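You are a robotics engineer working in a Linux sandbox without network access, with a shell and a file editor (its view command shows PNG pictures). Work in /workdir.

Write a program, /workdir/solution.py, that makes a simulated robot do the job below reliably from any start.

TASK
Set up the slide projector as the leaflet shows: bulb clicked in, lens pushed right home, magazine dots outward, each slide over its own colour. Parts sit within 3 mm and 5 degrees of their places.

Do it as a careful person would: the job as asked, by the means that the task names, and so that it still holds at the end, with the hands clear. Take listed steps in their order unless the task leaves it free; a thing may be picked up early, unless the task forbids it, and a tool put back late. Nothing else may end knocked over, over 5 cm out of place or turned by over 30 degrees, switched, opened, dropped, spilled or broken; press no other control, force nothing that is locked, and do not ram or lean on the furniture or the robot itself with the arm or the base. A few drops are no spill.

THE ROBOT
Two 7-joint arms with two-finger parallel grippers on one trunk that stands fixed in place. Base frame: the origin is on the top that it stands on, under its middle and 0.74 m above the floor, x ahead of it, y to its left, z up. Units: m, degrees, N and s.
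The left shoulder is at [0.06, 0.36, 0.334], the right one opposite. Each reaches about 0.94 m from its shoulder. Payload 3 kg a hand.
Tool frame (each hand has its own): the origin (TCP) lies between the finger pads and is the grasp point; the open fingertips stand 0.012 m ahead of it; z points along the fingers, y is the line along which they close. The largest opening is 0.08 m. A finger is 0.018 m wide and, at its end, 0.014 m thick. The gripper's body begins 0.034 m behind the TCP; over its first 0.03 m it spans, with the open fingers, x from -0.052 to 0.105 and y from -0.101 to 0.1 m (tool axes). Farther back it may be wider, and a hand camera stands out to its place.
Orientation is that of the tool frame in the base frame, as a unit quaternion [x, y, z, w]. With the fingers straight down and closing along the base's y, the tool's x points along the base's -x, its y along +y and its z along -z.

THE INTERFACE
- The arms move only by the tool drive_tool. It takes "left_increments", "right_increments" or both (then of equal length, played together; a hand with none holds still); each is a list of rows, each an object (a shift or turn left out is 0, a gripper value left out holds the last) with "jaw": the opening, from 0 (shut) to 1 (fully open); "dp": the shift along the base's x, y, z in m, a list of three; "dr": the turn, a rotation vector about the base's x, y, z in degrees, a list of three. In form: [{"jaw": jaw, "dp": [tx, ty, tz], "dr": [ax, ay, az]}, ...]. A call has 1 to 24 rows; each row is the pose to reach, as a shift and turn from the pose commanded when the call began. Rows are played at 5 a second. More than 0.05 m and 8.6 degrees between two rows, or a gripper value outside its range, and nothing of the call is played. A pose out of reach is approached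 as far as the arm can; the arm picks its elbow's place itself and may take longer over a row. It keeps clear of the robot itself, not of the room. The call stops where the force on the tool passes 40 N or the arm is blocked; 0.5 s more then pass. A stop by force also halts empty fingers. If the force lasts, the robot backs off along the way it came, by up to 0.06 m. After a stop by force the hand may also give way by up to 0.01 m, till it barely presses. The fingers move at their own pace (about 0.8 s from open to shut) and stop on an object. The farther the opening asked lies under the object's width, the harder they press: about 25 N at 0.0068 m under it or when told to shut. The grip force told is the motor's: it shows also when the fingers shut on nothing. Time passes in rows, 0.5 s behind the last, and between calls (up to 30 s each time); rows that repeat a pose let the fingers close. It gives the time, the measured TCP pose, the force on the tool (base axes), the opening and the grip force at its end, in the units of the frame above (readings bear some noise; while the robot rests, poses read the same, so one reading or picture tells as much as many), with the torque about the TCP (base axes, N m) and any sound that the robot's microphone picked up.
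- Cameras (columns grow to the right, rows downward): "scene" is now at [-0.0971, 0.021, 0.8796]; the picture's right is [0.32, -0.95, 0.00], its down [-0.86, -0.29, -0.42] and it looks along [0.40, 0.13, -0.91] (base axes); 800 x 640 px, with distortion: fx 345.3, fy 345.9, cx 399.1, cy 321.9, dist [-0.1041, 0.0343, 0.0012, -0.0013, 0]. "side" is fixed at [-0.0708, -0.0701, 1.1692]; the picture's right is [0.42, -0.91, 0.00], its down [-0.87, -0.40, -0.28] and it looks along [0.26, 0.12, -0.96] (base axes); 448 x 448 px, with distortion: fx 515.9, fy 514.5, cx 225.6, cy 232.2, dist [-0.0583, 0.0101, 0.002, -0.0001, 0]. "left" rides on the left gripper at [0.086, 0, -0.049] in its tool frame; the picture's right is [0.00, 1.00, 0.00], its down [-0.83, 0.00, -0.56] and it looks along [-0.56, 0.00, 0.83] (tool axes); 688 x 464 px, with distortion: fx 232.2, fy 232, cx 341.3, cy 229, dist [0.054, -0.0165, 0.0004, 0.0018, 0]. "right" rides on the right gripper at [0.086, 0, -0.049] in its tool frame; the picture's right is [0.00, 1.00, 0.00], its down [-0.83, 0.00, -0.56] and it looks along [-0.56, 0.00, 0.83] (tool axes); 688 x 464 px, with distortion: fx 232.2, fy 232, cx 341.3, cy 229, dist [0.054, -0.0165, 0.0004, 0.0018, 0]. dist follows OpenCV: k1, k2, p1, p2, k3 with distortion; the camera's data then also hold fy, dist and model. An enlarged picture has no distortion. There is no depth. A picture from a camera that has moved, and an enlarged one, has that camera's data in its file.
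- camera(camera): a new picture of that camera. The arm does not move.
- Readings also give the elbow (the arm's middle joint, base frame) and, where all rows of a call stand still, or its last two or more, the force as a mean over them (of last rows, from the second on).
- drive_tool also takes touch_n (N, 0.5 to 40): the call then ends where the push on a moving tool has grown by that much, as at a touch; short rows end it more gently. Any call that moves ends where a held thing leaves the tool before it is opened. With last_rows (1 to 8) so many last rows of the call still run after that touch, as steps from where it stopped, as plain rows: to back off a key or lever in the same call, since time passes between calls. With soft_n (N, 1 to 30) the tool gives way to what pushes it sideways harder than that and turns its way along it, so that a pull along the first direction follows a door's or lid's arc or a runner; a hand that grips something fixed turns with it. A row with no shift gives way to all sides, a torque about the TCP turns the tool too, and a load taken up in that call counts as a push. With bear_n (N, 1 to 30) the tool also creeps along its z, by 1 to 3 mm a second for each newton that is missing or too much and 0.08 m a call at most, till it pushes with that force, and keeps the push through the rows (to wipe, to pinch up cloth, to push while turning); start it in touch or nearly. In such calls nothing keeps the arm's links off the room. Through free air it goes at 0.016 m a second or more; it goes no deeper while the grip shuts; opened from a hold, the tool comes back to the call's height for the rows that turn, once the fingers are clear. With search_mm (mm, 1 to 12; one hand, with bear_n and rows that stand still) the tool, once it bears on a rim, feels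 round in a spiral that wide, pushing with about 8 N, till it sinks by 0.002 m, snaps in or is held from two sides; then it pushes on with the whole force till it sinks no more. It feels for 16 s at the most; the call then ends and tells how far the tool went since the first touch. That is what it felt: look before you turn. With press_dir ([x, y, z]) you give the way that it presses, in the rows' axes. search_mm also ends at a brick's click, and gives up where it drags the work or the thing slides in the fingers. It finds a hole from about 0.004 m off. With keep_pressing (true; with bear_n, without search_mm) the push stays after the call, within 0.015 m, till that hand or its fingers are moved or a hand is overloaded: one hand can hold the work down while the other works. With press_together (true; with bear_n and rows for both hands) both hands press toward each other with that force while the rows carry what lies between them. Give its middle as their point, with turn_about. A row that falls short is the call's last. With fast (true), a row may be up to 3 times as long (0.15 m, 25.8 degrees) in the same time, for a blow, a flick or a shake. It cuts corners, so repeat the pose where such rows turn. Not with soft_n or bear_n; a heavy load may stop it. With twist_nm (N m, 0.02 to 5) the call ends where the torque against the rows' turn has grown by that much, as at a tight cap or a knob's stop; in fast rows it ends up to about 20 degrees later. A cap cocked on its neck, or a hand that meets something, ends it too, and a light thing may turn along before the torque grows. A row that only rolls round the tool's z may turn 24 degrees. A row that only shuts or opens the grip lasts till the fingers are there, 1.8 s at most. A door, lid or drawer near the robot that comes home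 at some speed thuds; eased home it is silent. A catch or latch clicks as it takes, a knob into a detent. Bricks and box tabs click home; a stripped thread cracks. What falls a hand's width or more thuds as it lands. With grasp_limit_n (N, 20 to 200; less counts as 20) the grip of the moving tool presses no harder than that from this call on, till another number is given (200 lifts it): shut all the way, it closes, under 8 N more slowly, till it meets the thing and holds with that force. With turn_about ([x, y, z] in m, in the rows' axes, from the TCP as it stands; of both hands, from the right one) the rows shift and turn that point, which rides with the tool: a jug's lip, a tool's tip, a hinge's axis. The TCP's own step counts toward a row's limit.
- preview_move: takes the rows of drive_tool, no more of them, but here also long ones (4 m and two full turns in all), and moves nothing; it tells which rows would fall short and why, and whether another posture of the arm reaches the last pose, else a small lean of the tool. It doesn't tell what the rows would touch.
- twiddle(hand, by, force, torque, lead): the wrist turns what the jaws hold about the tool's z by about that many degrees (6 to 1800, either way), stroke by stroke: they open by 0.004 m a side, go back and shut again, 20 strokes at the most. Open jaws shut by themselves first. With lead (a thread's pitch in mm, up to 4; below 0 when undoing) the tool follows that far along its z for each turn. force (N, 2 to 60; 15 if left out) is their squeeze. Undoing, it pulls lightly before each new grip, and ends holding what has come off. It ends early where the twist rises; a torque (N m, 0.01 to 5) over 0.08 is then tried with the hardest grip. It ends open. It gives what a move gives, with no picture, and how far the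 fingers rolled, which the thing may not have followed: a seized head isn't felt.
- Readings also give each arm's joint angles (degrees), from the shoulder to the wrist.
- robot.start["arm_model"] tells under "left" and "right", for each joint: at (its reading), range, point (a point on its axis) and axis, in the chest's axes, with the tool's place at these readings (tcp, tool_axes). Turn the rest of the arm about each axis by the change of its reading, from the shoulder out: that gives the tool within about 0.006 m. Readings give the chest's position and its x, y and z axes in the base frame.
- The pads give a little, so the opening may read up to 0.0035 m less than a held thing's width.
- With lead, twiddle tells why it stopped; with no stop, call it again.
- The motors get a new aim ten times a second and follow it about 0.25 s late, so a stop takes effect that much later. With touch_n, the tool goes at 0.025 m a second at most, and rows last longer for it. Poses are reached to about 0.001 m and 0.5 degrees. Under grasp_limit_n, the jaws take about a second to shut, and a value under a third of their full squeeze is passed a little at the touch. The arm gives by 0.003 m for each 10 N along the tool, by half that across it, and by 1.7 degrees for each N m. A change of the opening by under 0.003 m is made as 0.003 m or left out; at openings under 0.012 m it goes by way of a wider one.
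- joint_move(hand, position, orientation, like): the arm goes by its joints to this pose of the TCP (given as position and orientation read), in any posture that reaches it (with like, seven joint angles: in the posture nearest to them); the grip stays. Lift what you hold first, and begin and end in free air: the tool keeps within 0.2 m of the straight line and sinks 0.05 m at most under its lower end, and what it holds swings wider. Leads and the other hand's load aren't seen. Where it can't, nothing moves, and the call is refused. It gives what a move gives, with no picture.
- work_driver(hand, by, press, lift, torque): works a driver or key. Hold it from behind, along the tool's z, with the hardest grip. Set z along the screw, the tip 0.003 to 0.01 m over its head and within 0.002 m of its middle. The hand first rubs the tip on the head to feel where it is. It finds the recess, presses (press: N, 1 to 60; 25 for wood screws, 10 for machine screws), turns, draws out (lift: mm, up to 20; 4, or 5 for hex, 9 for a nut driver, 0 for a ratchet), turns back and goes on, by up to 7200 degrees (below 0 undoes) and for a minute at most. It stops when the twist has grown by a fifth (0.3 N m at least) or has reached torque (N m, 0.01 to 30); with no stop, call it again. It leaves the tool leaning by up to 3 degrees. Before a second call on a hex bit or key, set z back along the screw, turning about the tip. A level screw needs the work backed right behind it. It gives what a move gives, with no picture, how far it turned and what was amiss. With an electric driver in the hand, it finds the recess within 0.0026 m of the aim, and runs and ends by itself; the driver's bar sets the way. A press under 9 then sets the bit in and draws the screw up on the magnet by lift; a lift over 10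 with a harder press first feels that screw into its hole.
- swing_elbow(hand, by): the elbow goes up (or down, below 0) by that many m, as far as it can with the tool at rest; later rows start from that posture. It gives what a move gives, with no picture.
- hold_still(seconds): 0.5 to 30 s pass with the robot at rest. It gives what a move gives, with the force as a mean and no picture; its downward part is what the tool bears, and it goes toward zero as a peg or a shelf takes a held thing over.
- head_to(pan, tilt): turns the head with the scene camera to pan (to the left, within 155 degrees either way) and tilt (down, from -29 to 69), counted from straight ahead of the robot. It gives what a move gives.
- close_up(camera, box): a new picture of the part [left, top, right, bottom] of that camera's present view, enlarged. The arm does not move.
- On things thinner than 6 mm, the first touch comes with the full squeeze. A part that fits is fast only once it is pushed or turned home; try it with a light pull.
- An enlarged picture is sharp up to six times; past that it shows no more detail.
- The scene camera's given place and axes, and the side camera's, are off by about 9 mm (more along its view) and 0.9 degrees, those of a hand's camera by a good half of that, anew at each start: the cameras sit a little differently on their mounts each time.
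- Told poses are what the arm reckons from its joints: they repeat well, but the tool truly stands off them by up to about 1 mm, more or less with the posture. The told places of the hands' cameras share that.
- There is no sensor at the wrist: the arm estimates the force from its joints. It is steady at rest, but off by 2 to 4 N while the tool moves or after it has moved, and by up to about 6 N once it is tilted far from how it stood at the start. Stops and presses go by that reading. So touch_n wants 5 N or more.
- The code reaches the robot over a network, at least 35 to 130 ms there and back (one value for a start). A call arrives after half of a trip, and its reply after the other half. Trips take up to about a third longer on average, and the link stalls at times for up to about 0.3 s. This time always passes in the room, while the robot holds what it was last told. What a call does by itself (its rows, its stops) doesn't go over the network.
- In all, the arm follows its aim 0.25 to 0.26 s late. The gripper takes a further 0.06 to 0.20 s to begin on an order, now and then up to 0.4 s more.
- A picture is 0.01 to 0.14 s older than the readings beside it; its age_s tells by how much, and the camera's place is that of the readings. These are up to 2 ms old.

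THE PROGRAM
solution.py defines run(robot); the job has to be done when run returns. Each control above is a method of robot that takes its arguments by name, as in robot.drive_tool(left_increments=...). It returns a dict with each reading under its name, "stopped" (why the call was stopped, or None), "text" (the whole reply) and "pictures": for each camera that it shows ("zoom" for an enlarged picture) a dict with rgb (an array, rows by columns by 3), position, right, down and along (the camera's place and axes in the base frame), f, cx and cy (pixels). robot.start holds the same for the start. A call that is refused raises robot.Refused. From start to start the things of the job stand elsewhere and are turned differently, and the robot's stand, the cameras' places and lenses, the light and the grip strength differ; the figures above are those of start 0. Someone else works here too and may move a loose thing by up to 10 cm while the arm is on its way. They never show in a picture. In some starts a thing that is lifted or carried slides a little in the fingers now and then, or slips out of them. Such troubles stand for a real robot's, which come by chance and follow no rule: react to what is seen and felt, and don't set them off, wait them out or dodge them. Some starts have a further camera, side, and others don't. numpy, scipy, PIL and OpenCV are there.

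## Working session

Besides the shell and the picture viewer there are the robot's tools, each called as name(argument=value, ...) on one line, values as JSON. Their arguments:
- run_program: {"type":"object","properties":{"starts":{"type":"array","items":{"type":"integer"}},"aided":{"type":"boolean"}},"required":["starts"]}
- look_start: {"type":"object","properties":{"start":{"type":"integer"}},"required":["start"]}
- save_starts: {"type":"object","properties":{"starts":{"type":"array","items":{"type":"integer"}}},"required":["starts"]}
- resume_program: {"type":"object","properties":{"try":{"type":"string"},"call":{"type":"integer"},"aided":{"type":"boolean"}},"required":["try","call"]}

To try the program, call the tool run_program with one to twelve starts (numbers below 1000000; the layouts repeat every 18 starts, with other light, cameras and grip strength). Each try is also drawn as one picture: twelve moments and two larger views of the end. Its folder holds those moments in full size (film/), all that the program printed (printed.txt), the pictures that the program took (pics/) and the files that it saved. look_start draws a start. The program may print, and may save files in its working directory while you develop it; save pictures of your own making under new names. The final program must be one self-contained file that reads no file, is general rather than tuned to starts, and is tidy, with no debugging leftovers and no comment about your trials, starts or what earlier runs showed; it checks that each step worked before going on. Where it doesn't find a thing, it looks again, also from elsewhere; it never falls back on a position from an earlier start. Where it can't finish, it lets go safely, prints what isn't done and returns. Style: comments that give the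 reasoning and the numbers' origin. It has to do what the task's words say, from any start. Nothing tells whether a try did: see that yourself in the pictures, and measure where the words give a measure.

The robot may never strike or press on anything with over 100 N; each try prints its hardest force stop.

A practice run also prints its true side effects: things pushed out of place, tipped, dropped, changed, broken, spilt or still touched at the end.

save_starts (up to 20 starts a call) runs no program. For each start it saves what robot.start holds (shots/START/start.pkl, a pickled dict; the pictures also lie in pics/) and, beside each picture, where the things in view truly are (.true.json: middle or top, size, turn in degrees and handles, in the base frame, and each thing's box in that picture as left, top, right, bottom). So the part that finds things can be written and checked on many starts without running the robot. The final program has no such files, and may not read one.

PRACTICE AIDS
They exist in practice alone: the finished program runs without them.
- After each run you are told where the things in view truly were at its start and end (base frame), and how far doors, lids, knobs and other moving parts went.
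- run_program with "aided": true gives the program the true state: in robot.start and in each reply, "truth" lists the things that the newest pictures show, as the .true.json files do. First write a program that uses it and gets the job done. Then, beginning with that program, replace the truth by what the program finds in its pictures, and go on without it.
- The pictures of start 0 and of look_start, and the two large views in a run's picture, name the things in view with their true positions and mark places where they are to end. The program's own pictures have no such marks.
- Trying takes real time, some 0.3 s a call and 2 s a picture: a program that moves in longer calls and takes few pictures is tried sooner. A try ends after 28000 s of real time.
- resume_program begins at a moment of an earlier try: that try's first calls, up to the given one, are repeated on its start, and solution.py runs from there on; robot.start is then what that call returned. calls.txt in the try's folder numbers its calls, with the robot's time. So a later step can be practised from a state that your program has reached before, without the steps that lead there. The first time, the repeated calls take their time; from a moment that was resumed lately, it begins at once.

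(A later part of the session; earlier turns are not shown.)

```bash
cd /workdir && cat src/kin.py src/room.py
```

```text
# ---------------------------------------------------------------- small geometry
SIGNS = np.array(list(itertools.product((-1, 1), repeat=3)))  # the corners of a cube
SAME = np.eye(4)


def unit(v):
    v = np.asarray(v, float)
    return v / np.linalg.norm(v, axis=-1, keepdims=True)


def pose(p=(0, 0, 0), rot=None):
    """A 4 x 4 pose from a place and a rotation matrix."""
    T = np.eye(4)
    T[:3, 3] = p
    if rot is not None:
        T[:3, :3] = rot
    return T


def turn(axis, degrees):
    """A pose that only turns about x, y or z."""
    return pose(rot=Rotation.from_euler(axis, degrees, degrees=True).as_matrix())


def shift(x=0.0, y=0.0, z=0.0):
    return pose((x, y, z))


def twist(v):
    """The pose for a shift v[:3] and a rotation vector v[3:] (radians)."""
    return pose(v[:3], Rotation.from_rotvec(v[3:]).as_matrix())


def inv(T):
    return pose(-T[:3, :3].T @ T[:3, 3], T[:3, :3].T)


def squared(T):
    """The pose with its axes set at true right angles again; rounding errors would grow otherwise."""
    return pose(T[:3, 3], Rotation.from_matrix(T[:3, :3]).as_matrix())


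def apply(T, points):
    return np.asarray(points) @ T[:3, :3].T + T[:3, 3]


def apart(A, B):
    """Distance (m) and angle (degrees) between two poses."""
    return (np.linalg.norm(A[:3, 3] - B[:3, 3]),
            np.degrees(Rotation.from_matrix(A[:3, :3].T @ B[:3, :3]).magnitude()))


def between(A, B, s):
    """The pose at the share s of the straight way from A to B."""
    v = Rotation.from_matrix(B[:3, :3] @ A[:3, :3].T).as_rotvec()
    return pose(A[:3, 3] + s * (B[:3, 3] - A[:3, 3]), Rotation.from_rotvec(s * v).as_matrix() @ A[:3, :3])


def yaw_of(T):
    return np.degrees(np.arctan2(T[1, 0], T[0, 0]))


# ---------------------------------------------------------------- the arms' kinematics
# Link table (a, d, alpha in degrees; Craig's convention), as the axes of arm_model give it.
LINKS = [(0, 0.334, 0), (0, 0, -90), (0, 0.316, 90), (0.0825, 0, 90), (-0.0825, 0.384, -90), (0, 0, 90),
         (0.088, 0, 90)]
TOOL_LENGTH = 0.207  # from the sixth axis to the TCP, along the seventh
ANGLE_ZERO = np.array([0, 0, 0, 0, 0, 180, 0.0])
ANGLE_SIGN = {"right": np.array([1, 1, 1, -1, 1, -1, 1.0]), "left": np.array([-1, 1, -1, -1, -1, -1, -1.0])}
LOW = np.array([-164, -99, -164, 6, -164, -33, -209.0])
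HIGH = np.array([164, 99, 164, 174, 164, 179, 119.0])
FOOT = {"left": np.array([0.06, 0.36, 0.0]), "right": np.array([0.06, -0.36, 0.0])}
OTHER = {"left": "right", "right": "left"}
FLANGE = shift(z=TOOL_LENGTH) @ turn("z", 180)


def link_frames(hand, angles):
    """Frames of the seven links and of the tool, (n, 8, 4, 4), for n rows of joint readings."""
    q = np.radians(np.atleast_2d(angles) * ANGLE_SIGN[hand] + ANGLE_ZERO)
    out = np.zeros((len(q), 8, 4, 4))
    T = pose(FOOT[hand])
    for i, (a, d, alpha) in enumerate(LINKS):
        c, s = np.cos(q[:, i]), np.sin(q[:, i])
        ca, sa = np.cos(np.radians(alpha)), np.sin(np.radians(alpha))
        A = np.zeros((len(q), 4, 4))
        A[:, 0, 0], A[:, 0, 1], A[:, 0, 3] = c, -s, a
        A[:, 1, 0], A[:, 1, 1], A[:, 1, 2], A[:, 1, 3] = s * ca, c * ca, -sa, -sa * d
        A[:, 2, 0], A[:, 2, 1], A[:, 2, 2], A[:, 2, 3] = s * sa, c * sa, ca, ca * d
        A[:, 3, 3] = 1
        T = out[:, i] = T @ A
    out[:, 7] = T @ FLANGE
    return out


def tool_pose(hand, angles):
    return link_frames(hand, angles)[0, 7]


def postures(hand, T, step=4.0):
    """All joint readings that put the tool at T, in closed form for a grid of the last joint's angle."""
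    a7 = np.arange(LOW[6] + 1, HIGH[6], step)
    q7 = np.radians(a7 * ANGLE_SIGN[hand][6])
    F7 = T @ inv(FLANGE)
    z7 = F7[:3, 2]
    x6 = np.outer(np.cos(q7), F7[:3, 0]) - np.outer(np.sin(q7), F7[:3, 1])
    y6 = -z7
    w = F7[:3, 3] - LINKS[6][0] * x6 - FOOT[hand] - [0, 0, LINKS[0][1]]  # shoulder to wrist
    upper, fore, offset = LINKS[2][1], LINKS[4][1], LINKS[3][0]
    l1, l2 = np.hypot(upper, offset), np.hypot(fore, offset)
    reach = np.linalg.norm(w, axis=1)
    with np.errstate(invalid="ignore", divide="ignore"):
        inner = np.arccos((l1 ** 2 + l2 ** 2 - reach ** 2) / (2 * l1 * l2))
        q4 = inner - np.pi - np.arctan2(offset, upper) - np.arctan2(offset, fore)
        # The wrist seen from the shoulder, in the fourth link's plane: along its x and along the forearm.
        wx = -offset + offset * np.cos(q4) + upper * np.sin(q4)
        wy = fore - offset * np.sin(q4) + upper * np.cos(q4)
        u, v = (w * x6).sum(1), w @ y6
        phase, swing = np.arctan2(u, v), np.arccos(wy / np.hypot(u, v))
        found = []
        for branch in (1, -1):
            q6 = (phase + branch * swing + np.pi / 2) % (2 * np.pi) - np.pi / 2
            z5 = np.sin(q6)[:, None] * x6 + np.cos(q6)[:, None] * y6
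            x5 = np.cos(q6)[:, None] * x6 - np.sin(q6)[:, None] * y6
            x4 = (w - wy[:, None] * z5) / wx[:, None]
            z4 = np.cross(x4, z5)
            q5 = np.arctan2(-(x5 * z4).sum(1), (x5 * x4).sum(1))
            x3 = np.cos(q4)[:, None] * x4 - np.sin(q4)[:, None] * z5
            z3 = np.sin(q4)[:, None] * x4 + np.cos(q4)[:, None] * z5
            for side in (1, -1):
                q2 = side * np.arccos(np.clip(z3[:, 2], -1, 1))
                q1 = np.arctan2(side * z3[:, 1], side * z3[:, 0])
                z2 = np.stack([-np.sin(q1), np.cos(q1), 0 * q1], 1)
                q3 = np.arctan2((x3 * z2).sum(1), (x3 * np.cross(z2, z3)).sum(1))
                q = np.degrees(np.stack([q1, q2, q3, q4, q5, q6, q7], 1))
                found.append((q - ANGLE_ZERO) * ANGLE_SIGN[hand])
        found = np.vstack(found)
        return found[((found > LOW) & (found < HIGH)).all(1)]


def follow(hand, angles, T):
    """Where the least joint motion takes each posture when the tool goes to T; NaN where it doesn't get there."""
    angles = np.array(angles, float, ndmin=2)
    for _ in range(7):
        F = link_frames(hand, angles)
        axes, tool = F[:, :7, :3, 2] * ANGLE_SIGN[hand][:, None], F[:, 7]
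        J = np.concatenate([np.cross(axes, tool[:, None, :3, 3] - F[:, :7, :3, 3]), axes], -1)
        error = np.hstack([T[:3, 3] - tool[:, :3, 3],
                           Rotation.from_matrix(T[:3, :3] @ tool[:, :3, :3].transpose(0, 2, 1)).as_rotvec()])
        step = J @ np.linalg.solve(J.transpose(0, 2, 1) @ J + 1e-5 * np.eye(6), error[..., None])
        angles += np.clip(np.degrees(step[..., 0]), -20, 20)
    angles[np.abs(error).max(1) > 0.001] = np.nan
    return angles


# ---------------------------------------------------------------- what may collide
def box(x0, x1, y0, y1, z0, z1):
    """A box from its limits in mm, as (pose, half sizes in m)."""
    low, high = np.array([x0, y0, z0]) / 1000, np.array([x1, y1, z1]) / 1000
    return pose((low + high) / 2), np.abs(high - low) / 2


def placed(T, boxes):
    return [(T @ B, half) for B, half in boxes]


def stacked(boxes):
    return np.array([B for B, _ in boxes]), np.array([half for _, half in boxes])


def chain(*balls):
    """Balls (x, y, z, radius in mm) strung 35 mm apart at most along the given ones."""
    balls = np.array(balls, float)
    out = [balls[:1]]
    for a, b in zip(balls, balls[1:]):
        n = int(np.ceil(np.linalg.norm(b[:3] - a[:3]) / 35))
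        out.append(a + np.arange(1, n + 1)[:, None] / n * (b - a))
    return np.vstack(out) / 1000


# The arm's hull, link by link in the frames of link_frames, measured in pictures of the arm.
LINK_BALLS = [chain((0, 0, -170, 58), (0, -25, -85, 60), (0, -72, 0, 60), (0, -5, 0, 58)),
              chain((0, 0, 72, 60), (0, -85, 25, 60), (0, -170, 0, 58)),
              chain((0, 0, -115, 58), (10, 10, -60, 60), (82, 55, 0, 58), (82, 0, 0, 56)),
              chain((0, 0, 55, 58), (-72, 60, 10, 60), (-82, 110, 0, 58)),
              chain((0, 0, -245, 58), (0, 12, -195, 58), (0, 72, -130, 36), (0, 88, -60, 36), (0, 76, 0, 54)),
              chain((0, 0, 5, 54), (88, 28, 0, 54), (88, -15, 0, 48)),
              chain((0, 0, 72, 47))]
BALLS = np.vstack(LINK_BALLS)
BALL_LINK = np.concatenate([np.full(len(b), i) for i, b in enumerate(LINK_BALLS)])
# What stands still of the robot: the arms' feet, and the head's pole with its plate.
FRAME_BALLS = np.vstack([chain((0, 0, 0, 72), (0, 0, 50, 66), (0, 0, 141, 56)) + np.append(foot, 0) for foot in FOOT.values()]
                        + [chain((0, 0, 15, 58)), chain((-12, 0, 100, 28), (-150, 0, 950, 34))])
FOOT_BOXES = [box(-154, 0, -66, 66, 0, 14), box(-130, 10, -64, 64, 0, 75), box(-110, 0, -48, 48, 0, 110)] + [
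    part for side in (1, -1) for part in placed(turn("z", side * 11), [box(-125, 20, 0, side * 93.5, 0, 14),
                                                                        box(0, 32, 0, side * 82, 0, 14)])]
FRAME_BOXES = [part for foot in FOOT.values() for part in placed(pose(foot), FOOT_BOXES)] + [box(-130, 72, -30, 30, 40, 105)]
# The arms' own control keeps a hand, but not its fingers, out of a column about each foot, as preview_move tells.
# The hand's body and rear block have to stay 12 mm farther out than its camera. The columns are set 5 mm too
# slim here, since narrow ways are avoided anyway and the control itself is asked before each approach.
KEEP_OUT = np.vstack([chain((65, 354, 30, 82), (65, 354, 190, 82)), chain((65, -360, 30, 88), (65, -360, 190, 88))])
# Body, rear block, camera, its bracket and the wrist's handle, in the tool frame.
HAND_BOXES = [box(-22, 22, -102, 102, -112, -34), box(-53, -22, -46, 46, -86, -44), box(72, 106, -15, 15, -82, -41),
              box(22, 80, -8, 8, -102, -64), box(-30, 30, -95, 95, -148, -112)]


def room_boxes(near, far):
    """The room about a table with these corners: the wall 55 mm behind it, and the neighbours' tables and things."""
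    return [box(far[0] * 1000 + 45, 2000, -2000, 2000, -500, 2000), box(-1000, 1000, far[1] * 1000 + 250, 2000, -500, 220),
            box(-1000, 1000, near[1] * 1000 - 250, -2000, -500, 220)]


def hand_boxes(width):
    """The hand with its fingers at this opening (m); a finger's shank bends outward behind the pad."""
    w = width * 500
    return HAND_BOXES + [box(-x, x, s * (w + y0), s * (w + y1), z0, z1) for s in (1, -1) for x, y0, y1, z0, z1
                         in ((9, 0, 14.4, -6, 12), (9.5, 8, 21, -15, -6), (10.5, 10, 27, -34, -15))]


def arm_balls(frames):
    """Centres of the hull's balls, (n, balls, 3)."""
    F = frames[:, BALL_LINK]
    return np.einsum("nbij,bj->nbi", F[..., :3, :3], BALLS[:, :3]) + F[..., :3, 3]


def ball_gap(centres, radii, others):
    """Least gap between moving balls (n, b, 3) and balls (x, y, z, r), which are fixed or move too."""
    others = np.broadcast_to(others, (len(centres),) + others.shape[-2:])
    d2 = ((centres ** 2).sum(-1)[:, :, None] + (others[..., :3] ** 2).sum(-1)[:, None]
          - 2 * centres @ others[..., :3].transpose(0, 2, 1))
    return (np.sqrt(np.maximum(d2, 0)) - radii[:, None] - others[:, None, :, 3]).min((1, 2))


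def ball_box_gap(centres, radii, frames, halves):
    """Least gap between balls (n or 1, b, 3) and boxes (n or 1, k, 4, 4)."""
    local = (centres[:, None] - frames[:, :, None, :3, 3]) @ frames[:, :, :3, :3]
    out = np.abs(local) - halves[:, None]
    depth = np.minimum(np.maximum(np.maximum(out[..., 0], out[..., 1]), out[..., 2]), 0)
    out = np.maximum(out, 0)
    return (np.sqrt(np.einsum("nkbi,nkbi->nkb", out, out)) + depth - radii).min((1, 2))


def box_gap(moving, moving_halves, fixed, fixed_halves, enough=0.06):
    """Least gap between moving boxes (n, k, 4, 4) and fixed ones, by separating axes, told up to `enough`."""
    offset = np.einsum("mji,nkmj->nkmi", fixed[:, :3, :3], moving[:, :, None, :3, 3] - fixed[:, :3, 3])
    rough = (np.linalg.norm(np.maximum(np.abs(offset) - fixed_halves, 0), axis=-1)
             - np.linalg.norm(moving_halves, axis=1)[:, None])
    n, k, m = np.nonzero(rough < enough)
    gap = np.full(len(moving), enough)
    if len(n):
        t, a, b = offset[n, k, m], fixed_halves[m], moving_halves[k]
        C = fixed[m, :3, :3].transpose(0, 2, 1) @ moving[n, k, :3, :3]
        A = np.abs(C)
        best = np.maximum((np.abs(t) - a - np.einsum("pij,pj->pi", A, b)).max(1),
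                          (np.abs(np.einsum("pi,pij->pj", t, C)) - b - np.einsum("pi,pij->pj", a, A)).max(1))
        i1, i2 = [1, 2, 0], [2, 0, 1]
        across = (np.abs(t[:, i2, None] * C[:, i1] - t[:, i1, None] * C[:, i2])
                  - a[:, i1, None] * A[:, i2] - a[:, i2, None] * A[:, i1]
                  - b[:, None, i1] * A[:, :, i2] - b[:, None, i2] * A[:, :, i1])
        length = np.sqrt(np.maximum(1 - C ** 2, 1e-9))
        best = np.maximum(best, np.where(length > 0.1, across / length, -1).max((1, 2)))
        np.minimum.at(gap, n, best)
    return gap


def corners(boxes):
    """The eight corners of each box, in one list."""
    return np.vstack([apply(T, SIGNS * half) for T, half in boxes])


class Space:
    """The room, the robot's frame and the resting arm, as one moving arm meets them."""

    def __init__(self, hand, boxes, other_angles, other_boxes):
        self.hand = hand
        self.room = stacked(FRAME_BOXES + list(boxes))
        frames = link_frames(OTHER[hand], other_angles)
        self.fixed = np.vstack([FRAME_BALLS, np.column_stack([arm_balls(frames)[0], BALLS[:, 3]])])
        self.other_tool = stacked(placed(frames[0, 7], other_boxes))

    def tool_gaps(self, tools, hull):
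        """For the hand's boxes at tool poses (n, 4, 4): the gaps to the room's things, to the robot's stand and to the table."""
        boxes, halves = stacked(hull)
        boxes = tools[:, None] @ boxes
        low = (boxes[..., 2, 3] - (np.abs(boxes[..., 2, :3]) * halves).sum(-1)).min(1)
        stand = ball_box_gap(FRAME_BALLS[None, :, :3], FRAME_BALLS[:, 3], boxes, halves)
        for some, more in ((np.s_[:2], 0.012), (np.s_[2:len(HAND_BOXES)], 0)):
            stand = np.minimum(stand, ball_box_gap(KEEP_OUT[None, :, :3], KEEP_OUT[:, 3] + more, boxes[:, some], halves[some]))
        return np.array([box_gap(boxes, halves, *self.room), stand, low])

    def link_gaps(self, angles, hull):
        """Gap of the links to the room, and of the arm and hand to the robot's two arms."""
        frames = link_frames(self.hand, angles)
        centres, radii = arm_balls(frames), BALLS[:, 3]
        boxes, halves = stacked(hull)
        boxes = frames[:, 7, None] @ boxes
        far, inner, fore = BALL_LINK >= 2, BALL_LINK <= 3, BALL_LINK == 4
        outer = np.arange(len(BALLS)) >= np.argmax(fore) + 3  # the forearm's root always lies near the upper arm
        room = np.minimum(ball_box_gap(centres[:, far], radii[far], self.room[0][None], self.room[1]),
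                          (centres[:, far, 2] - radii[far]).min(1))
        own = np.concatenate([centres, np.broadcast_to(radii[:, None], centres.shape[:2] + (1,))], -1)
        other = self.fixed[len(FRAME_BALLS):]
        robot = np.min([ball_gap(centres[:, far], radii[far], self.fixed),
                        ball_gap(centres[:, outer], radii[outer], own[:, BALL_LINK <= 1]),
                        ball_box_gap(centres[:, far], radii[far], self.other_tool[0][None], self.other_tool[1]),
                        ball_box_gap(other[None, :, :3], other[:, 3], boxes, halves),
                        ball_box_gap(centres[:, inner], radii[inner], boxes, halves),
                        # The hand's corner may come near the forearm beside it; the joints' ranges allow for that.
                        ball_box_gap(centres[:, fore], radii[fore], boxes, halves) + 0.015], 0)
        return room, robot

    def gaps(self, angles, hull):
        """For each posture, the gaps of each kind. That to the robot's arms comes last."""
        room, robot = self.link_gaps(angles, hull)
        tools = link_frames(self.hand, angles)[:, 7]
        boxes, halves = stacked(hull)
        # Behind the table and up by the head, nothing has been seen.
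        fence = np.minimum(tools[:, 0, 3] + 0.12, 0.78 - tools[:, 2, 3])
        return np.array([room, fence, *self.tool_gaps(tools, hull),
                         np.minimum(robot, box_gap(tools[:, None] @ boxes, halves, *self.other_tool))])

    def best_posture(self, ways, hull, near=None, limit=np.inf):
        """The cheapest of several ways for the tool, and the posture to begin it in: (cost, index, angles).

        A way is (cost, tool poses). A posture costs for its twist, for joints near their limits and for narrow
        gaps, all along the way. The index is None if no way costs less than the limit.
        """
        found = []
        for index, (cost, poses) in enumerate(ways):
            start = postures(self.hand, poses[-1]) if cost < limit else []
            if not len(start):
                continue
            line = [start[np.argsort(strain(start))[:40:2]]]
            for T in poses[-2::-1]:
                ahead = follow(self.hand, line[-1], T)
                line = [q[np.isfinite(ahead[:, 0])] for q in line + [ahead]]
                if not len(line[0]):
                    break
            line = np.stack(line[::-1], 1)
            costs = cost + strain(line).max(1) + (np.abs(np.diff(line, axis=1)).max((1, 2), initial=0) / 50) ** 2
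            if near is not None:
                costs += np.abs(line[:, 0] - near).max(1) / 150
            found += [(c, index, q) for c, q in zip(costs, line) if c < limit]
        found.sort(key=lambda entry: entry[0])
        best = (limit, None, None)
        for first in range(0, min(len(found), 240), 12):
            batch = [entry for entry in found[first:first + 12] if entry[0] < best[0]]
            if not batch:
                break
            gaps = np.array(self.link_gaps(np.vstack([line for _, _, line in batch]), hull))
            for (cost, index, line), (room, robot) in zip(batch, gaps.reshape(2, len(batch), -1).min(2).T):
                cost += narrowness(room, 0.012, 0.05) + narrowness(robot, 0.013, 0.045)
                if cost < best[0]:
                    best = (cost, index, line[0])
        return best

    def route(self, start, goal, hull):
        """Corners of a way in joint space that keeps clear (less so only near an end that isn't), or None."""
        ends = np.array([start, goal])
        end_gaps = self.gaps(ends, hull)

        def free(a, b):
            line = a + np.linspace(0, 1, int(np.abs(b - a).max() / 3) + 2)[:, None] * (b - a)
            # From each end's own gap of each kind, the demand grows by half a millimetre for each degree travelled.
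            away = np.abs(line[:, None] - ends).max(-1) * 0.0005
            need = np.minimum((end_gaps[:, None] - 0.002 + away).min(-1), [[0.03]] * 5 + [[0.02]])
            return all((self.gaps(line[i], hull) >= need[:, i]).all() for i in (np.s_[::-5], np.s_[:]))

        def shortened(way):
            kept, i = [], 0
            while i < len(way) - 1:
                i = next(j for j in range(len(way) - 1, i, -1) if j == i + 1 or free(way[i], way[j]))
                kept.append(way[i])
            return kept

        if free(start, goal):
            return [goal]
        # Grow a tree from each end. Their first branches go straight up, which mostly does it.
        trees = [([start], [-1]), ([goal], [-1])]
        for nodes, parents in trees:
            for _ in range(3):
                above = follow(self.hand, nodes[-1], shift(z=0.06) @ tool_pose(self.hand, nodes[-1]))[0]
                if ((above > LOW + 3) & (above < HIGH - 3)).all() and free(nodes[-1], above):
                    parents.append(len(nodes) - 1)
                    nodes.append(above)
        pairs = sorted(itertools.product(range(len(trees[0][0])), range(len(trees[1][0]))), key=sum)[1:]
        for attempt in range(800):
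            if not pairs:
                side = attempt % 2
                (nodes, parents), (far_nodes, _) = trees[side], trees[1 - side]
                centre = start + CHANCE.random() * (goal - start)
                aim = centre + CHANCE.random() * (EASY - centre) + CHANCE.normal(size=7) * (15 + attempt * 0.1)
                aim = np.clip(aim, LOW + 6, HIGH - 6)
                i = int(np.argmin(np.linalg.norm(np.array(nodes) - aim, axis=1)))
                new = nodes[i] + (aim - nodes[i]) * min(1, CHANCE.uniform(15, 60) / np.abs(aim - nodes[i]).max())
                if not free(nodes[i], new):
                    continue
                nodes.append(new)
                parents.append(i)
                j = int(np.argmin(np.linalg.norm(np.array(far_nodes) - new, axis=1)))
                pairs = [(j, len(nodes) - 1) if side else (len(nodes) - 1, j)]
            pair = pairs.pop(0)
            if free(trees[0][0][pair[0]], trees[1][0][pair[1]]):
                halves = []
                for (nodes, parents), i in zip(trees, pair):
                    halves.append([nodes[i]])
                    while parents[i] >= 0:
                        i = parents[i]
                        halves[-1].append(nodes[i])
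                return shortened(halves[0][::-1] + halves[1])
        return None


EASY = np.array([0, -15, 0, 125, 0, 70, -45.0])  # elbow up, wrist straight, the last joint in mid range


def strain(angles):
    """What a posture costs: its twist from the easy one, and joints within 25 degrees of a limit."""
    margin = np.minimum(angles - LOW, HIGH - angles) - [0, 15, 0, 4, 0, 0, 0]  # it won't fold back tighter than this
    cost = (((angles - EASY) / [110, 120, 70, 200, 70, 150, 300]) ** 2 + (np.maximum(25 - margin, 0) / 13) ** 2).sum(-1)
    return np.where(margin.min(-1) < 3, np.inf, cost)


def narrowness(gap, least, ample):
    """What a gap costs: nothing if it is ample, 3 if it is the least that will do."""
    return np.inf if gap < least else 3 * (max(ample - gap, 0) / (ample - least)) ** 2
```

```bash
cd /workdir && cat src/plan.py
```

```text
# ---------------------------------------------------------------- choosing hands, grips and postures
Visit = namedtuple("Visit", "cost poses angles choice")  # the tool's way, the posture to begin in, what was chosen
NOWHERE = Visit(np.inf, None, None, None)
PARK = np.array([20, -35, -62, 135, -25, 65, -40.0])  # out to the side, where the arm hides little of the table
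HOVER = 0.075  # from this far back, the hand's camera has a part in the middle of its picture
CLEAR = 0.05  # from this far back, the open fingers are clear of what they held
# For a change of grip: from hand to hand, by way of the table, and the same for a plate, which then lies flat.
HANDOVER_COST, RELAY_COST, FLAT_COST = 6.0, 11.0, 45.0
CELL = 0.02
GRID = np.stack(np.meshgrid(np.arange(-0.1, 0.9, CELL), np.arange(-0.8, 0.81, CELL), 0.0, indexing="ij"), -1)[:, :, 0]
UPRIGHT = np.array([turn("z", heading) @ turn("y", 180) for heading in range(0, 360, 15)])  # the fingers straight down


def sampled(poses, step=0.012):
    return [poses[0]] + [between(a, b, s) for a, b in zip(poses, poses[1:])
                         for s in np.linspace(0, 1, int(apart(a, b)[0] / step) + 2)[1:]]


def and_off(poses):
    """A way to where the hand lets go, with the room that it then needs to draw back."""
    return [*poses, poses[-1] @ shift(z=-CLEAR), poses[-1]]


class Planner:
    """Knows where the things are, and finds ways for the hands among them."""

    def __init__(self, rig):
        self.rig = rig
        self.kit, self.steps = make_kit()
        self.walls = room_boxes((0, -0.6), (0.645, 0.6))  # about a small table, until the true one has been seen
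        self.unseen = []  # boxes that stand for things not yet found
        self.racks = {}  # for each slide or glass, the stretch of rack that it was found in
        self.area = self.table = None  # two corners of the table, and which points of the grid lie on it
        self.doubt = np.ones(GRID.shape[:2])  # how likely each of those points is to hide something
        self.bare = np.zeros((0, 2))  # points of the table with nothing near them
        self.failures = []  # (hand, tool pose) where something didn't work
        self.dead_ends = []  # places where no hand had room to take a part
        self.snags = []  # tool poses on the way to which a finger met something

    def frame(self, part):
        if part.holder is None:
            return SAME
        return self.rig.tool(part.holder) if part.holder in OTHER else self.where(part.holder)

    def where(self, part):
        return self.frame(part) @ part.T

    def note(self, part, T, holder):
        """The part is now at T, with this holder."""
        part.holder = holder
        part.T = squared(inv(self.frame(part)) @ T)
        # The pads keep a plate, and the axis of a round part that is held across, in the plane midway between them.
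        if part.edge_on():
            tilt = np.cross(part.T[:3, 0], Y) * np.sign(part.T[1, 0])
        elif holder in OTHER and len(part.rolls) > 1 and abs(part.T[1, 2]) < 0.5:
            tilt = np.cross(Y, part.T[:3, 2]) * part.T[1, 2]
        else:
            return
        part.T = pose(part.T[:3, 3] * [1, 0, 1], Rotation.from_rotvec(tilt).as_matrix() @ part.T[:3, :3])

    def known(self):
        """The things whose place is known."""
        def located(part):
            return part.T is not None and (not isinstance(part.holder, Part) or located(part.holder))
        return [part for part in self.kit.values() if located(part)]

    def inset(self, place):
        """How far within the table's edges a place lies."""
        return min(*(place[:2] - self.area[0]), *(self.area[1] - place[:2]))

    def load(self, hand):
        return [part for part in self.steps if part.holder == hand]

    def hull(self, hand):
        """The hand's boxes with those of its load."""
        return hand_boxes(self.rig.width(hand)) + [b for part in self.load(hand) for b in placed(part.T, part.boxes)]

    def boxes(self, without=()):
        standing = [part for part in self.known() if part.holder not in OTHER and part not in without]
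        return (self.walls + self.unseen + list(self.racks.values())
                + [b for part in standing for b in placed(self.where(part), part.boxes)])

    def space(self, hand, without=(), other_angles=PARK):
        return Space(hand, self.boxes(without), other_angles, self.hull(OTHER[hand]))

    def best_visit(self, space, ways, hull, limit=np.inf):
        """The cheapest of these ways (cost, tool poses, choice) that the hand has room for."""
        if not ways:
            return NOWHERE
        clear = []
        gaps = space.tool_gaps(np.array([poses[-1] for _, poses, _ in ways]), hull)
        for (cost, poses, choice), gap, low in zip(ways, gaps[:2].min(0), gaps[2]):
            if gap > 0.001 and low > 0.0005 and cost < limit:
                gap = space.tool_gaps(np.array(sampled(poses)), hull)[:2].min()
                for hand, T in self.failures:
                    distance, angle = apart(T, poses[-1])
                    cost += 4 * (hand == space.hand and distance < 0.015) * max(1 - angle / 40, 0)
                clear.append((cost + narrowness(gap, 0.001, 0.012), poses, choice))
        cost, index, angles = space.best_posture([way[:2] for way in clear], hull, self.rig.angles(space.hand), limit)
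        return NOWHERE if index is None else Visit(cost, clear[index][1], angles, clear[index][2])

    def pick_visit(self, space, part, T, grip, limit=np.inf):
        """How a hand takes the part if it lies at T; the choice is (the tool in the part's frame, the opening)."""
        def snags(tool):
            return sum(apart(tool, snag)[0] < 0.012 and abs(tool[:3, 1] @ snag[:3, 1]) > 0.9 for snag in self.snags)

        tools = [T @ roll @ grip.T for roll in part.rolls if (T @ roll @ grip.T)[2, 2] < -0.3]
        best = NOWHERE
        # Where a finger has met something, a narrow opening may still get by.
        for play, cost, dread in ((0.016, 0.0, 12), (0.007, 1.5, 5)):
            opening = min(grip.width + play, 0.08)
            ways = [(dread * snags(tool), [tool @ shift(z=-HOVER), tool], inv(T) @ tool) for tool in tools]
            visit = self.best_visit(space, ways, hand_boxes(opening), min(limit, best.cost) - cost)
            if visit.poses:
                best = visit._replace(cost=visit.cost + cost, choice=(visit.choice, opening))
        return best

    def entry_poses(self, part, landing, held):
        """The tool's way into the seat, for a part held at this pose."""
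        last = part.seat @ landing @ inv(held)
        return [self.where(part.home) @ mm(*offset) @ last for offset in [*part.entry, O]]

    def seat_visit(self, hand, part, held, width, limit=np.inf):
        """How this hand puts the part in; the choice is the landing."""
        ways = []
        for cost, landing in part.landings:
            poses = self.entry_poses(part, landing, held)
            # A camera that ends up lower than the seat can't look into it.
            below = (self.where(part.home) @ part.seat)[2, 3] > apply(poses[-1], HAND_EYE)[2]
            ways.append((cost + 2.5 * below, and_off(poses), landing))
        return self.best_visit(self.space(hand, [part]), ways, hand_boxes(width + part.play), limit)

    @staticmethod
    def second_grips(part, held, width, grip):
        """Where a second hand has room for this grip beside the first: (cost, the tool in the part's frame)."""
        tools = np.array([held @ roll @ grip.T for roll in part.rolls])
        tools = tools[tools[:, 2, 2] < 0.45]  # the wrists need room too, so the hands come from well apart
        if not len(tools):
            return []
        boxes, halves = stacked(hand_boxes(min(grip.width + 0.012, 0.08)))
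        first = stacked(hand_boxes(width + 0.008))
        gaps = np.min([box_gap(tools[:, None] @ shift(z=-back) @ boxes, halves, *first) for back in (0, 0.02, 0.05)], 0)
        return [(narrowness(gap, 0.003, 0.012) + 2 * max(T[2, 2], 0), inv(held) @ T)
                for gap, T in zip(gaps, tools) if gap > 0.003]

    def onward(self, hand, part, grip, changes, known, limit=np.inf):
        """What it costs to get the part from this grip into its seat, with so many changes of grip at most."""
        key = hand, id(grip)
        if key not in known:
            known[key] = self.seat_visit(hand, part, inv(grip.T), grip.width).cost if part.seats_with(grip) else np.inf
        best = known[key]
        if changes and part.rests_with(grip):
            return min(best, RELAY_COST)
        for second in part.grips if changes else ():
            cost = HANDOVER_COST + second.cost
            if cost < min(best, limit):
                if (id(grip), id(second)) not in known:
                    room = self.second_grips(part, inv(grip.T), grip.width, second)
                    known[id(grip), id(second)] = min([c for c, _ in room], default=np.inf)
                cost += known[id(grip), id(second)]
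            if cost < min(best, limit):
                best = min(best, cost + self.onward(OTHER[hand], part, second, changes - 1, known, min(best, limit) - cost))
        return best

    def odd_grips(self, space, part):
        """Spare grips on a round part or a plate, moved at random to where there is more room.

        They may be askew by 10 degrees, since the closing fingers turn the part straight.
        """
        T, found, plate = self.where(part), [], isinstance(part, Plate)
        most = [0.007, 0, 0, 0, 0, np.radians(8)] if plate else [0.002, 0, 0.002, *np.radians([6, 6, 10])]
        for grip in part.spare if plate or len(part.rolls) > 1 else ():
            hull = hand_boxes(min(grip.width + 0.007, 0.08))
            holds = np.array([roll @ grip.T for roll in part.rolls])
            gaps = space.tool_gaps(T @ holds, hull).min(0)
            for hold in holds[np.argsort(-gaps)[:2]] if gaps.max() > -0.008 else ():
                errors = CHANCE.uniform(-1, 1, (60, 6)) * most
                tries = hold @ np.array([twist(error) for error in errors])
                gaps = space.tool_gaps(T @ tries, hull).min(0)
                found.append((gaps.max(), Grip(tries[np.argmax(gaps)], grip.width, grip.cost + 1)))
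        return [grip for gap, grip in sorted(found, key=lambda entry: -entry[0])[:24] if gap > 0.001]

    def plan_pick(self, part, without=(), aside=False):
        """The cheapest way to take a part, to put it in or just aside: (cost, hand, grip, visit)."""
        best, known, picks = (np.inf, None, None, None), {}, {}
        spaces = {hand: self.space(hand, [part, *without]) for hand in OTHER}
        for changes, some in [*itertools.product(range(4), (part.grips, part.spare)), (1, None)]:
            if some is None:
                some = self.odd_grips(spaces["left"], part) if best[0] > RELAY_COST + 7 else []
            for grip, hand in itertools.product(sorted(some, key=lambda grip: grip.cost), OTHER):
                # No seat costs less than one, and that much is always to come.
                rest = 1 + changes * HANDOVER_COST if not part.rests_with(grip) else (
                    RELAY_COST if changes else 1 if some is part.grips else np.inf)
                least = grip.cost + (0 if aside else rest)
                if least + 0.5 >= best[0]:
                    continue
                room = best[0] - least
                if (hand, id(grip)) not in picks:
                    picks[hand, id(grip)] = self.pick_visit(spaces[hand], part, self.where(part), grip, room)
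                visit = picks[hand, id(grip)]
                cost = grip.cost + visit.cost
                if visit.cost < room:
                    cost += 0 if aside else min(self.onward(hand, part, grip, changes, known, best[0] - cost), FLAT_COST)
                    if cost < best[0]:
                        best = (cost, hand, grip, visit)
        return best

    def ways_out(self, space, part):
        """The shifts along the table that are open to a part, each with a cost for the lack of room at its end."""
        T, (boxes, halves), moves = self.where(part), stacked(part.boxes), []
        if self.racks and box_gap((T @ boxes)[None], halves, *stacked(self.racks.values()))[0] < -0.008:
            return []  # it would take the rack along
        # On the table it comes to lie flat; on top of something it stays as it is, and may scrape over that.
        aloft = corners(placed(T, part.boxes))[:, 2].min() > 0.045
        resting, scrape = (T, 0.004) if aloft else (part.levelled(T, isinstance(part, Plate)), 0.001)
        holds = np.array([resting @ roll @ grip.T for grip in part.grips + part.spare for roll in part.rolls])
        holds = holds[holds[:, 2, 2] < holds[:, 2, 2].min() + (0.25 if aloft else 0.1)]
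        for heading, length in itertools.product(UPRIGHT[:, :3, 0], (0.012, 0.03, 0.06, 0.09, 0.13, 0.18)):
            move = shift(*heading * length)
            line, end = np.array(sampled([T, move @ T], 0.006))[:, None] @ boxes, (move @ T)[:2, 3]
            gaps = np.minimum(box_gap(line, halves, *space.room),
                              ball_box_gap(FRAME_BALLS[None, :, :3], FRAME_BALLS[:, 3], line, halves))
            if gaps.min() > min(gaps[0], 0.002) - scrape and self.inset(end) > 0.03:
                lack = np.clip(0.012 - space.tool_gaps(move @ holds, hand_boxes(0.066))[:2].min(0), 0, 0.05)
                littered = np.linalg.norm(self.bare - end, axis=1).min(initial=0.06)
                # Where no bare wood was seen, it might shove something along.
                distances = np.linalg.norm(GRID[:, :, None, :2] - line[:, 0, :2, 3], axis=-1) - halves.max()
                swept = self.doubt[(distances.min(-1) < 0.01) & (distances[..., 0] > 0.025)].sum()
                tried = sum(np.linalg.norm(place - end) < 0.035 for place in self.dead_ends)
                cramped = 500 * (lack.min() + lack.mean()) + 10 * (lack.min() > 0.008)
                moves.append((5 * length + cramped + 30 * littered + swept / 2 + 6 * tried, move))
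        return moves

    def plan_drag(self, part):
        """How shut fingertips draw a part out of a tight place: (hand, visit). The choice is the part's shift."""
        hull, spaces = hand_boxes(0), {hand: self.space(hand, [part]) for hand in OTHER}
        # The fingertips, or their lowest edge if the hand leans, bear on the upper face.
        body, half = placed(self.where(part), part.boxes)[0]
        up = np.eye(3)[np.argmax(np.abs(body[2, :3]))] * np.sign(body[2, :3])
        spots = [np.array(spot) for spot in itertools.product((-0.8, 0, 0.8), repeat=3) if np.dot(spot, up) == 0]
        tips = [((lean / 30) ** 2 + (side / 15) ** 2,
                 turn("y", lean) @ turn("x", side) @ mm(9 * np.sign(lean), -14 * np.sign(side), -12))
                for lean in (0, 12, -12, 25, -25, 40) for side in (0, 12, -12, 22, -22)]
        costs = np.repeat([2 * np.linalg.norm(spot) + cost for spot in spots for cost, _ in tips], len(UPRIGHT))
        tools = np.vstack([shift(*apply(body, half * (spot + up))) @ UPRIGHT @ tip for spot in spots for _, tip in tips])

        def cramped(*poses):
            gaps = np.min([spaces["left"].tool_gaps(some, hull)[:2] for some in poses], (0, 1))
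            return np.array([narrowness(gap, 0.001, 0.012) for gap in gaps])

        costs += cramped(tools, tools @ shift(z=-HOVER))
        costs, tools = (some[np.argsort(costs)[:min(np.isfinite(costs).sum(), 400)]] for some in (costs, tools))
        ways = [(cost + more, tool, move) for cost, move in self.ways_out(spaces["left"], part)
                for more, tool in zip(costs + cramped(move @ tools, between(SAME, move, 0.5) @ tools), tools)]
        # Neighbours in this list are much alike, so chance mixes them.
        ways = [(cost, [tool @ shift(z=-HOVER), tool, *and_off([between(tool, move @ tool, 0.5), move @ tool])], move)
                for cost, tool, move in sorted(ways, key=lambda way: way[0] + CHANCE.uniform(0, 3))[:80]]
        return min(((hand, self.best_visit(spaces[hand], ways, hull)) for hand in OTHER), key=lambda entry: entry[1].cost)

    @staticmethod
    def restings(part):
        """How a held part may be put down, best first: with the hand above it and clear of the table, and not tilted."""
        def option(stance, same, tilt):
            tool = stance @ same @ inv(part.T) @ turn("y", tilt)
            tool = shift(z=-corners(placed(tool @ part.T @ inv(same), part.boxes))[:, 2].min()) @ tool
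            low = corners(placed(tool, hand_boxes(part.grip.width))).min(0)[2]
            cost = tool[2, 2] + 3 * (tool[2, 2] > -0.3) + 10 * (low < 0.001) + abs(tilt) / 10
            return cost + (stance is not part.stances[0]) / 2, tool @ part.T

        options = [min((option(stance, same, tilt) for same in (*part.rolls, *part.alike)), key=lambda option: option[0])
                   for stance in part.stances for tilt in (0, 15, -15, 30, -30, 50, -50)]
        return [T for _, T in sorted(options, key=lambda option: option[0])]

    def plan_rest(self, part):
        """Where the hand puts its load down so that it can be taken anew; the choice is the part's pose there."""
        hand, restings = part.holder, self.restings(part)
        takers = sorted(((grip.cost + self.seat_visit(taker, part, inv(grip.T), grip.width).cost, taker, grip)
                         for taker in OTHER for grip in part.grips), key=lambda entry: entry[0])
        spaces = {taker: self.space(taker, [part]) for taker in OTHER}
        best, count = NOWHERE, 0
        boxes, halves = stacked(part.boxes)
        for tried, place in enumerate(CHANCE.permutation(self.bare)[:400]):
            if tried % 60 == 59 and not count:
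                restings.pop(0)
            T = shift(*place) @ turn("z", CHANCE.uniform(0, 360)) @ restings[0]
            if box_gap((T @ boxes)[None], halves, *spaces[hand].room)[0] < 0.04:
                continue
            tool = T @ inv(part.T)
            visit = self.best_visit(spaces[hand], [(0.0, and_off([shift(z=0.06) @ tool, tool]), T)],
                                    hand_boxes(min(part.grip.width + 0.01, 0.08)), min(best.cost, 8))
            if visit.poses:
                rest, count = 30, count + 1  # any place is better than none
                for cost, taker, grip in takers:
                    limit = min(rest, best.cost - visit.cost) - cost
                    rest = min(rest, cost + self.pick_visit(spaces[taker], part, T, grip, limit).cost) if limit > 0.5 else rest
                best = min(best, visit._replace(cost=visit.cost + rest), key=lambda visit: visit.cost)
                if best.cost < takers[0][0] + 2 + count / 5:
                    break
        return best

    def plan_handover(self, part):
        """Where the two hands meet: (cost, the taker's grip, the giver's visit, the taker's visit)."""
        giver, taker = part.holder, OTHER[part.holder]
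        options, known = [], {}
        for changes in range(3):
            for grip in part.grips if not options else ():
                room = self.second_grips(part, part.T, part.grip.width, grip)
                rest = grip.cost + self.onward(taker, part, grip, changes, known) if room else np.inf
                options += [(cost + rest, grip, T) for cost, T in room if rest < np.inf]
        best = (np.inf, None, None, None)
        for cost, grip, T in sorted(options, key=lambda option: option[0])[:30]:
            if cost + 3 > best[0]:
                break
            # The hands come from their own sides, and mostly from above, to a place in front of the robot.
            second = part.T @ T
            across = unit(Z - second[:3, 2])
            ahead = unit(np.cross(across, Z + second[:3, 2] + 0.01 * X))
            meeting = inv(pose(part.T[:3, 3], np.column_stack([ahead, across, np.cross(ahead, across)])))
            ways = []
            for place, heading, pitch in itertools.product(((0.33, 0, 0.24), (0.4, 0, 0.33)), (0, 35, -35), (20, -15, -50)):
                tool = pose(place) @ turn("z", heading) @ turn("y", pitch) @ turn("x" if giver == "left" else "y", 180) @ meeting
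                ways.append((strain(postures(taker, tool @ second, 10)).min(initial=np.inf), and_off([tool]), None))
            give = self.best_visit(self.space(giver), ways, self.hull(giver), best[0] - cost)
            if give.poses:
                tool, opening = give.poses[0] @ second, min(grip.width + 0.012, 0.08)
                take = self.best_visit(self.space(taker, (), give.angles), [(0.0, [tool @ shift(z=-HOVER), tool], (T, opening))],
                                       hand_boxes(opening))
                if cost + give.cost + take.cost / 2 < best[0]:
                    best = (cost + give.cost + take.cost / 2, grip, give, take)
        return best
```

```bash
cd /workdir && cat src/rig.py
```

```text
# ---------------------------------------------------------------- the robot's controls
class Setback(Exception):
    """A step didn't work; the job looks at things anew and goes on from what it finds."""


class Hitch(Setback):
    """A setback that has left the things on the table as they were."""


class Rig:
    """Moves and pictures in terms of poses."""

    def __init__(self, robot):
        self.robot, self.read = robot, dict(robot.start)
        self.lens = robot.start["pictures"]
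        self.mount = {hand: inv(self.tool(hand)) @ told_pose(self.lens[hand]) for hand in OTHER}
        self.head, self.mount["scene"] = told_pose(self.lens["scene"]), np.eye(4)
        self.rested, self.head_aligned = True, False
        self.sounds = []

    def do(self, control, **arguments):
        try:
            reply = getattr(self.robot, control)(**arguments)
        except self.robot.Refused as refusal:
            raise Setback(f"{control} was refused: {refusal}")
        self.read.update(reply)
        self.sounds += re.findall(r"\w+", str(reply.get("heard", "")))
        self.rested = control == "hold_still" or (control == "close_up" and self.rested)
        return reply

    def tool(self, hand):
        rotation = Rotation.from_quat(self.read[hand + "_orientation"]).as_matrix()
        return pose(self.read[hand + "_position"], rotation)

    def angles(self, hand):
        return np.array(self.read[hand + "_joint angles"], float)

    def width(self, hand):
        return self.read[hand + "_width"]

    def rest(self):
        """Let the arms settle, so that readings and pictures belong together."""
        if not self.rested:
            self.do("hold_still", seconds=0.6)

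    def jaws(self, hand, width):
        self.do("drive_tool", **{hand + "_increments": [{"jaw": float(np.clip(width / 0.08, 0, 1))}] * 2})

    @staticmethod
    def rows(start, poses):
        return [{"dp": (T[:3, 3] - start[:3, 3]).tolist(),
                 "dr": Rotation.from_matrix(T[:3, :3] @ start[:3, :3].T).as_rotvec(degrees=True).tolist()} for T in poses]

    def can_reach(self, hand, poses):
        """Whether the arm's own control would take the tool through these poses."""
        reply = self.robot.preview_move(**{hand + "_increments": self.rows(self.tool(hand), poses)})
        return not reply.get(hand + " hand would fall short")

    def glide(self, hand, goals, step=0.02, **options):
        """Move the tool straight through these poses, `step` m a row. Gives why it didn't get there, or None."""
        way = [self.tool(hand)]
        for goal in goals:
            start = way[-1]
            distance, angle = apart(start, goal)
            n = max(1, int(np.ceil(max(distance / step, angle / 4))))
            way += [between(start, goal, (i + 1) / n) for i in range(n)]
        for first in range(0, len(way) - 1, 24):
            reply = self.do("drive_tool", **{hand + "_increments": self.rows(way[first], way[first + 1:first + 25])}, **options)
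            trouble = reply["stopped"] or next((reply[key] for key in reply if "out of reach" in key), None)
            if trouble:
                return trouble
        return None

    def bend(self, hand, angles):
        T = tool_pose(hand, angles)
        return self.do("joint_move", hand=hand, position=T[:3, 3].tolist(), like=angles.tolist(),
                       orientation=Rotation.from_matrix(T[:3, :3]).as_quat().tolist())["stopped"]

    def swing(self, hand, goal):
        """Go to a posture by the joints, in steps short enough to leave the arm no other way."""
        start = self.angles(hand)
        n = max(1, int(np.ceil(np.abs(goal - start).max() / 60)))
        for i in range(n):
            line = start + (goal - start) * np.linspace(i, i + 1, 13)[:, None] / n
            try:
                trouble = self.bend(hand, line[-1])
            except Setback:
                # Close to the robot itself, rows still go where a move by the joints is refused.
                trouble = self.glide(hand, link_frames(hand, line[1:])[:, 7])
            if trouble and ("force" in trouble or "blocked" in trouble):
                self.bend(hand, line[0])  # it mustn't stay leaning on what it met
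            if trouble:
                raise Setback(f"the {hand} arm didn't get there: {trouble}")

    def zoom(self, camera, T, points):
        """An enlarged picture of these points by a camera that stands at T."""
        lens = self.lens[camera]
        local = apply(inv(T), points)
        local[:, 2] = np.maximum(local[:, 2], 0.3 * np.linalg.norm(local, axis=1))
        size = np.array(np.shape(lens["rgb"])[1::-1])
        pixels = np.clip(local[:, :2] / local[:, 2:] * lens["f"] + [lens["cx"], lens["cy"]], 0, size)
        # Past six times there is no more detail.
        half = size / 2 * np.clip((np.ptp(pixels, axis=0) / size).max() * 1.06, 1 / 6, 1)
        middle = np.clip((pixels.min(0) + pixels.max(0)) / 2, half, size - half)
        limits = np.round([*(middle - half), *(middle + half)]).astype(int).tolist()
        return self.do("close_up", camera=camera, box=limits)["pictures"]["zoom"]

    def camera_pose(self, camera):
        """A hand camera's place follows from the tool's reading, which is truer than its told place."""
        return self.tool(camera) @ self.mount[camera] if camera in OTHER else self.head @ self.mount[camera]

    def framed(self, camera, picture):
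        """The picture with its camera's place, and with the parts of the robot that may be in the way."""
        shot = Shot(picture, self.camera_pose(camera))
        for hand in OTHER:
            boxes = hand_boxes(self.width(hand))[len(HAND_BOXES) if hand == camera else 0:]
            shot.boxes += [(T, half + 0.001) for T, half in placed(self.tool(hand), boxes)]
            balls = np.column_stack([arm_balls(link_frames(hand, self.angles(hand)))[0], BALLS[:, 3]])
            shot.balls = np.vstack([shot.balls, balls[BALL_LINK < (4 if hand == camera else 7)]])
        shot.balls = np.vstack([shot.balls, FRAME_BALLS[FRAME_BALLS[:, 2] < 0.7]])
        return shot

    def shot(self, camera, points):
        """An enlarged picture of these points."""
        self.rest()
        return self.framed(camera, self.zoom(camera, self.camera_pose(camera), points))

    def align(self, camera, shape, pictures, T, passes):
        """Find how a camera really sits, from where it shows a part of the robot whose pose is T.

        Each pass has a spread, a reach and a blur. The error is largest along the view, so the fit starts anew
        from farther and nearer until it finds over half of the edges; a false fit finds a third at most.
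        """
        told = inv(T) @ self.camera_pose(camera)
        shots = [Shot(picture, told) for picture in pictures]
        rng = np.random.default_rng(0)
        for attempt in range(30):
            seems = told @ pose(rng.normal(size=3) * passes[0][0][:3] * (attempt > 0)) @ inv(told)
            for spread, reach, blur in passes:
                seems, found, _ = fit(shape, seems, shots, spread, reach, axes=seems @ told, blur=blur)
            if found > 0.55:
                self.mount[camera] = self.mount[camera] @ inv(told) @ inv(seems) @ told
                return True
        return False

    def calibrate(self, hand):
        """Align a hand's camera by the open fingers. It is off by some 5 mm and half a degree."""
        self.rest()
        tool, w = self.tool(hand), self.width(hand) * 500
        fingers = [corners(placed(tool, [box(-10, 10, side * (w - 6), side * (w + 30), -24, 18)])) for side in (1, -1)]
        pictures = [self.zoom(hand, self.camera_pose(hand), finger) for finger in fingers]
        return self.align(hand, fingers_shape(w / 500), pictures, tool,
                          [([0.004, 0.004, 0.008, 0.4, 0.4, 0.4], 0.009, 0.00025), ([0.002] * 3 + [0.3] * 3, 0.0008, 0.0001)])

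    def overview(self):
        """The table from the head, at about a pixel for a millimetre, pieced together from four enlarged pictures."""
        self.rest()
        f, size = 900, np.array([1600, 1000])
        whole = np.zeros((size[1], size[0], 3), np.uint8)
        for side in itertools.product((-1, 1), repeat=2):
            rays = np.array([[0, 0, 1], [*(size * side / 2 / f), 1]]) - np.append(side, 0) * [[0.02], [0]]
            picture = self.zoom("scene", np.eye(4), rays)
            k = f / picture["f"]
            warp = np.array([[k, 0, size[0] / 2 - k * picture["cx"]], [0, k, size[1] / 2 - k * picture["cy"]]])
            cv2.warpAffine(np.asarray(picture["rgb"]), warp, tuple(size), whole, borderMode=cv2.BORDER_TRANSPARENT)
        self.head = told_pose(picture)
        picture = {"rgb": whole, "f": f, "cx": size[0] / 2, "cy": size[1] / 2}
        if not self.head_aligned:
            # The head's camera is off by some 9 mm and 0.9 degrees; the arms' feet put that right.
            self.head_aligned = self.align("scene", feet_shape(), [picture], np.eye(4), [
                ([0.008, 0.008, 0.009] + [0.55] * 3, 0.025, 0.0007), ([0.003] * 3 + [0.3] * 3, 0.006, 0.0007)])
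        return self.framed("scene", picture)
```

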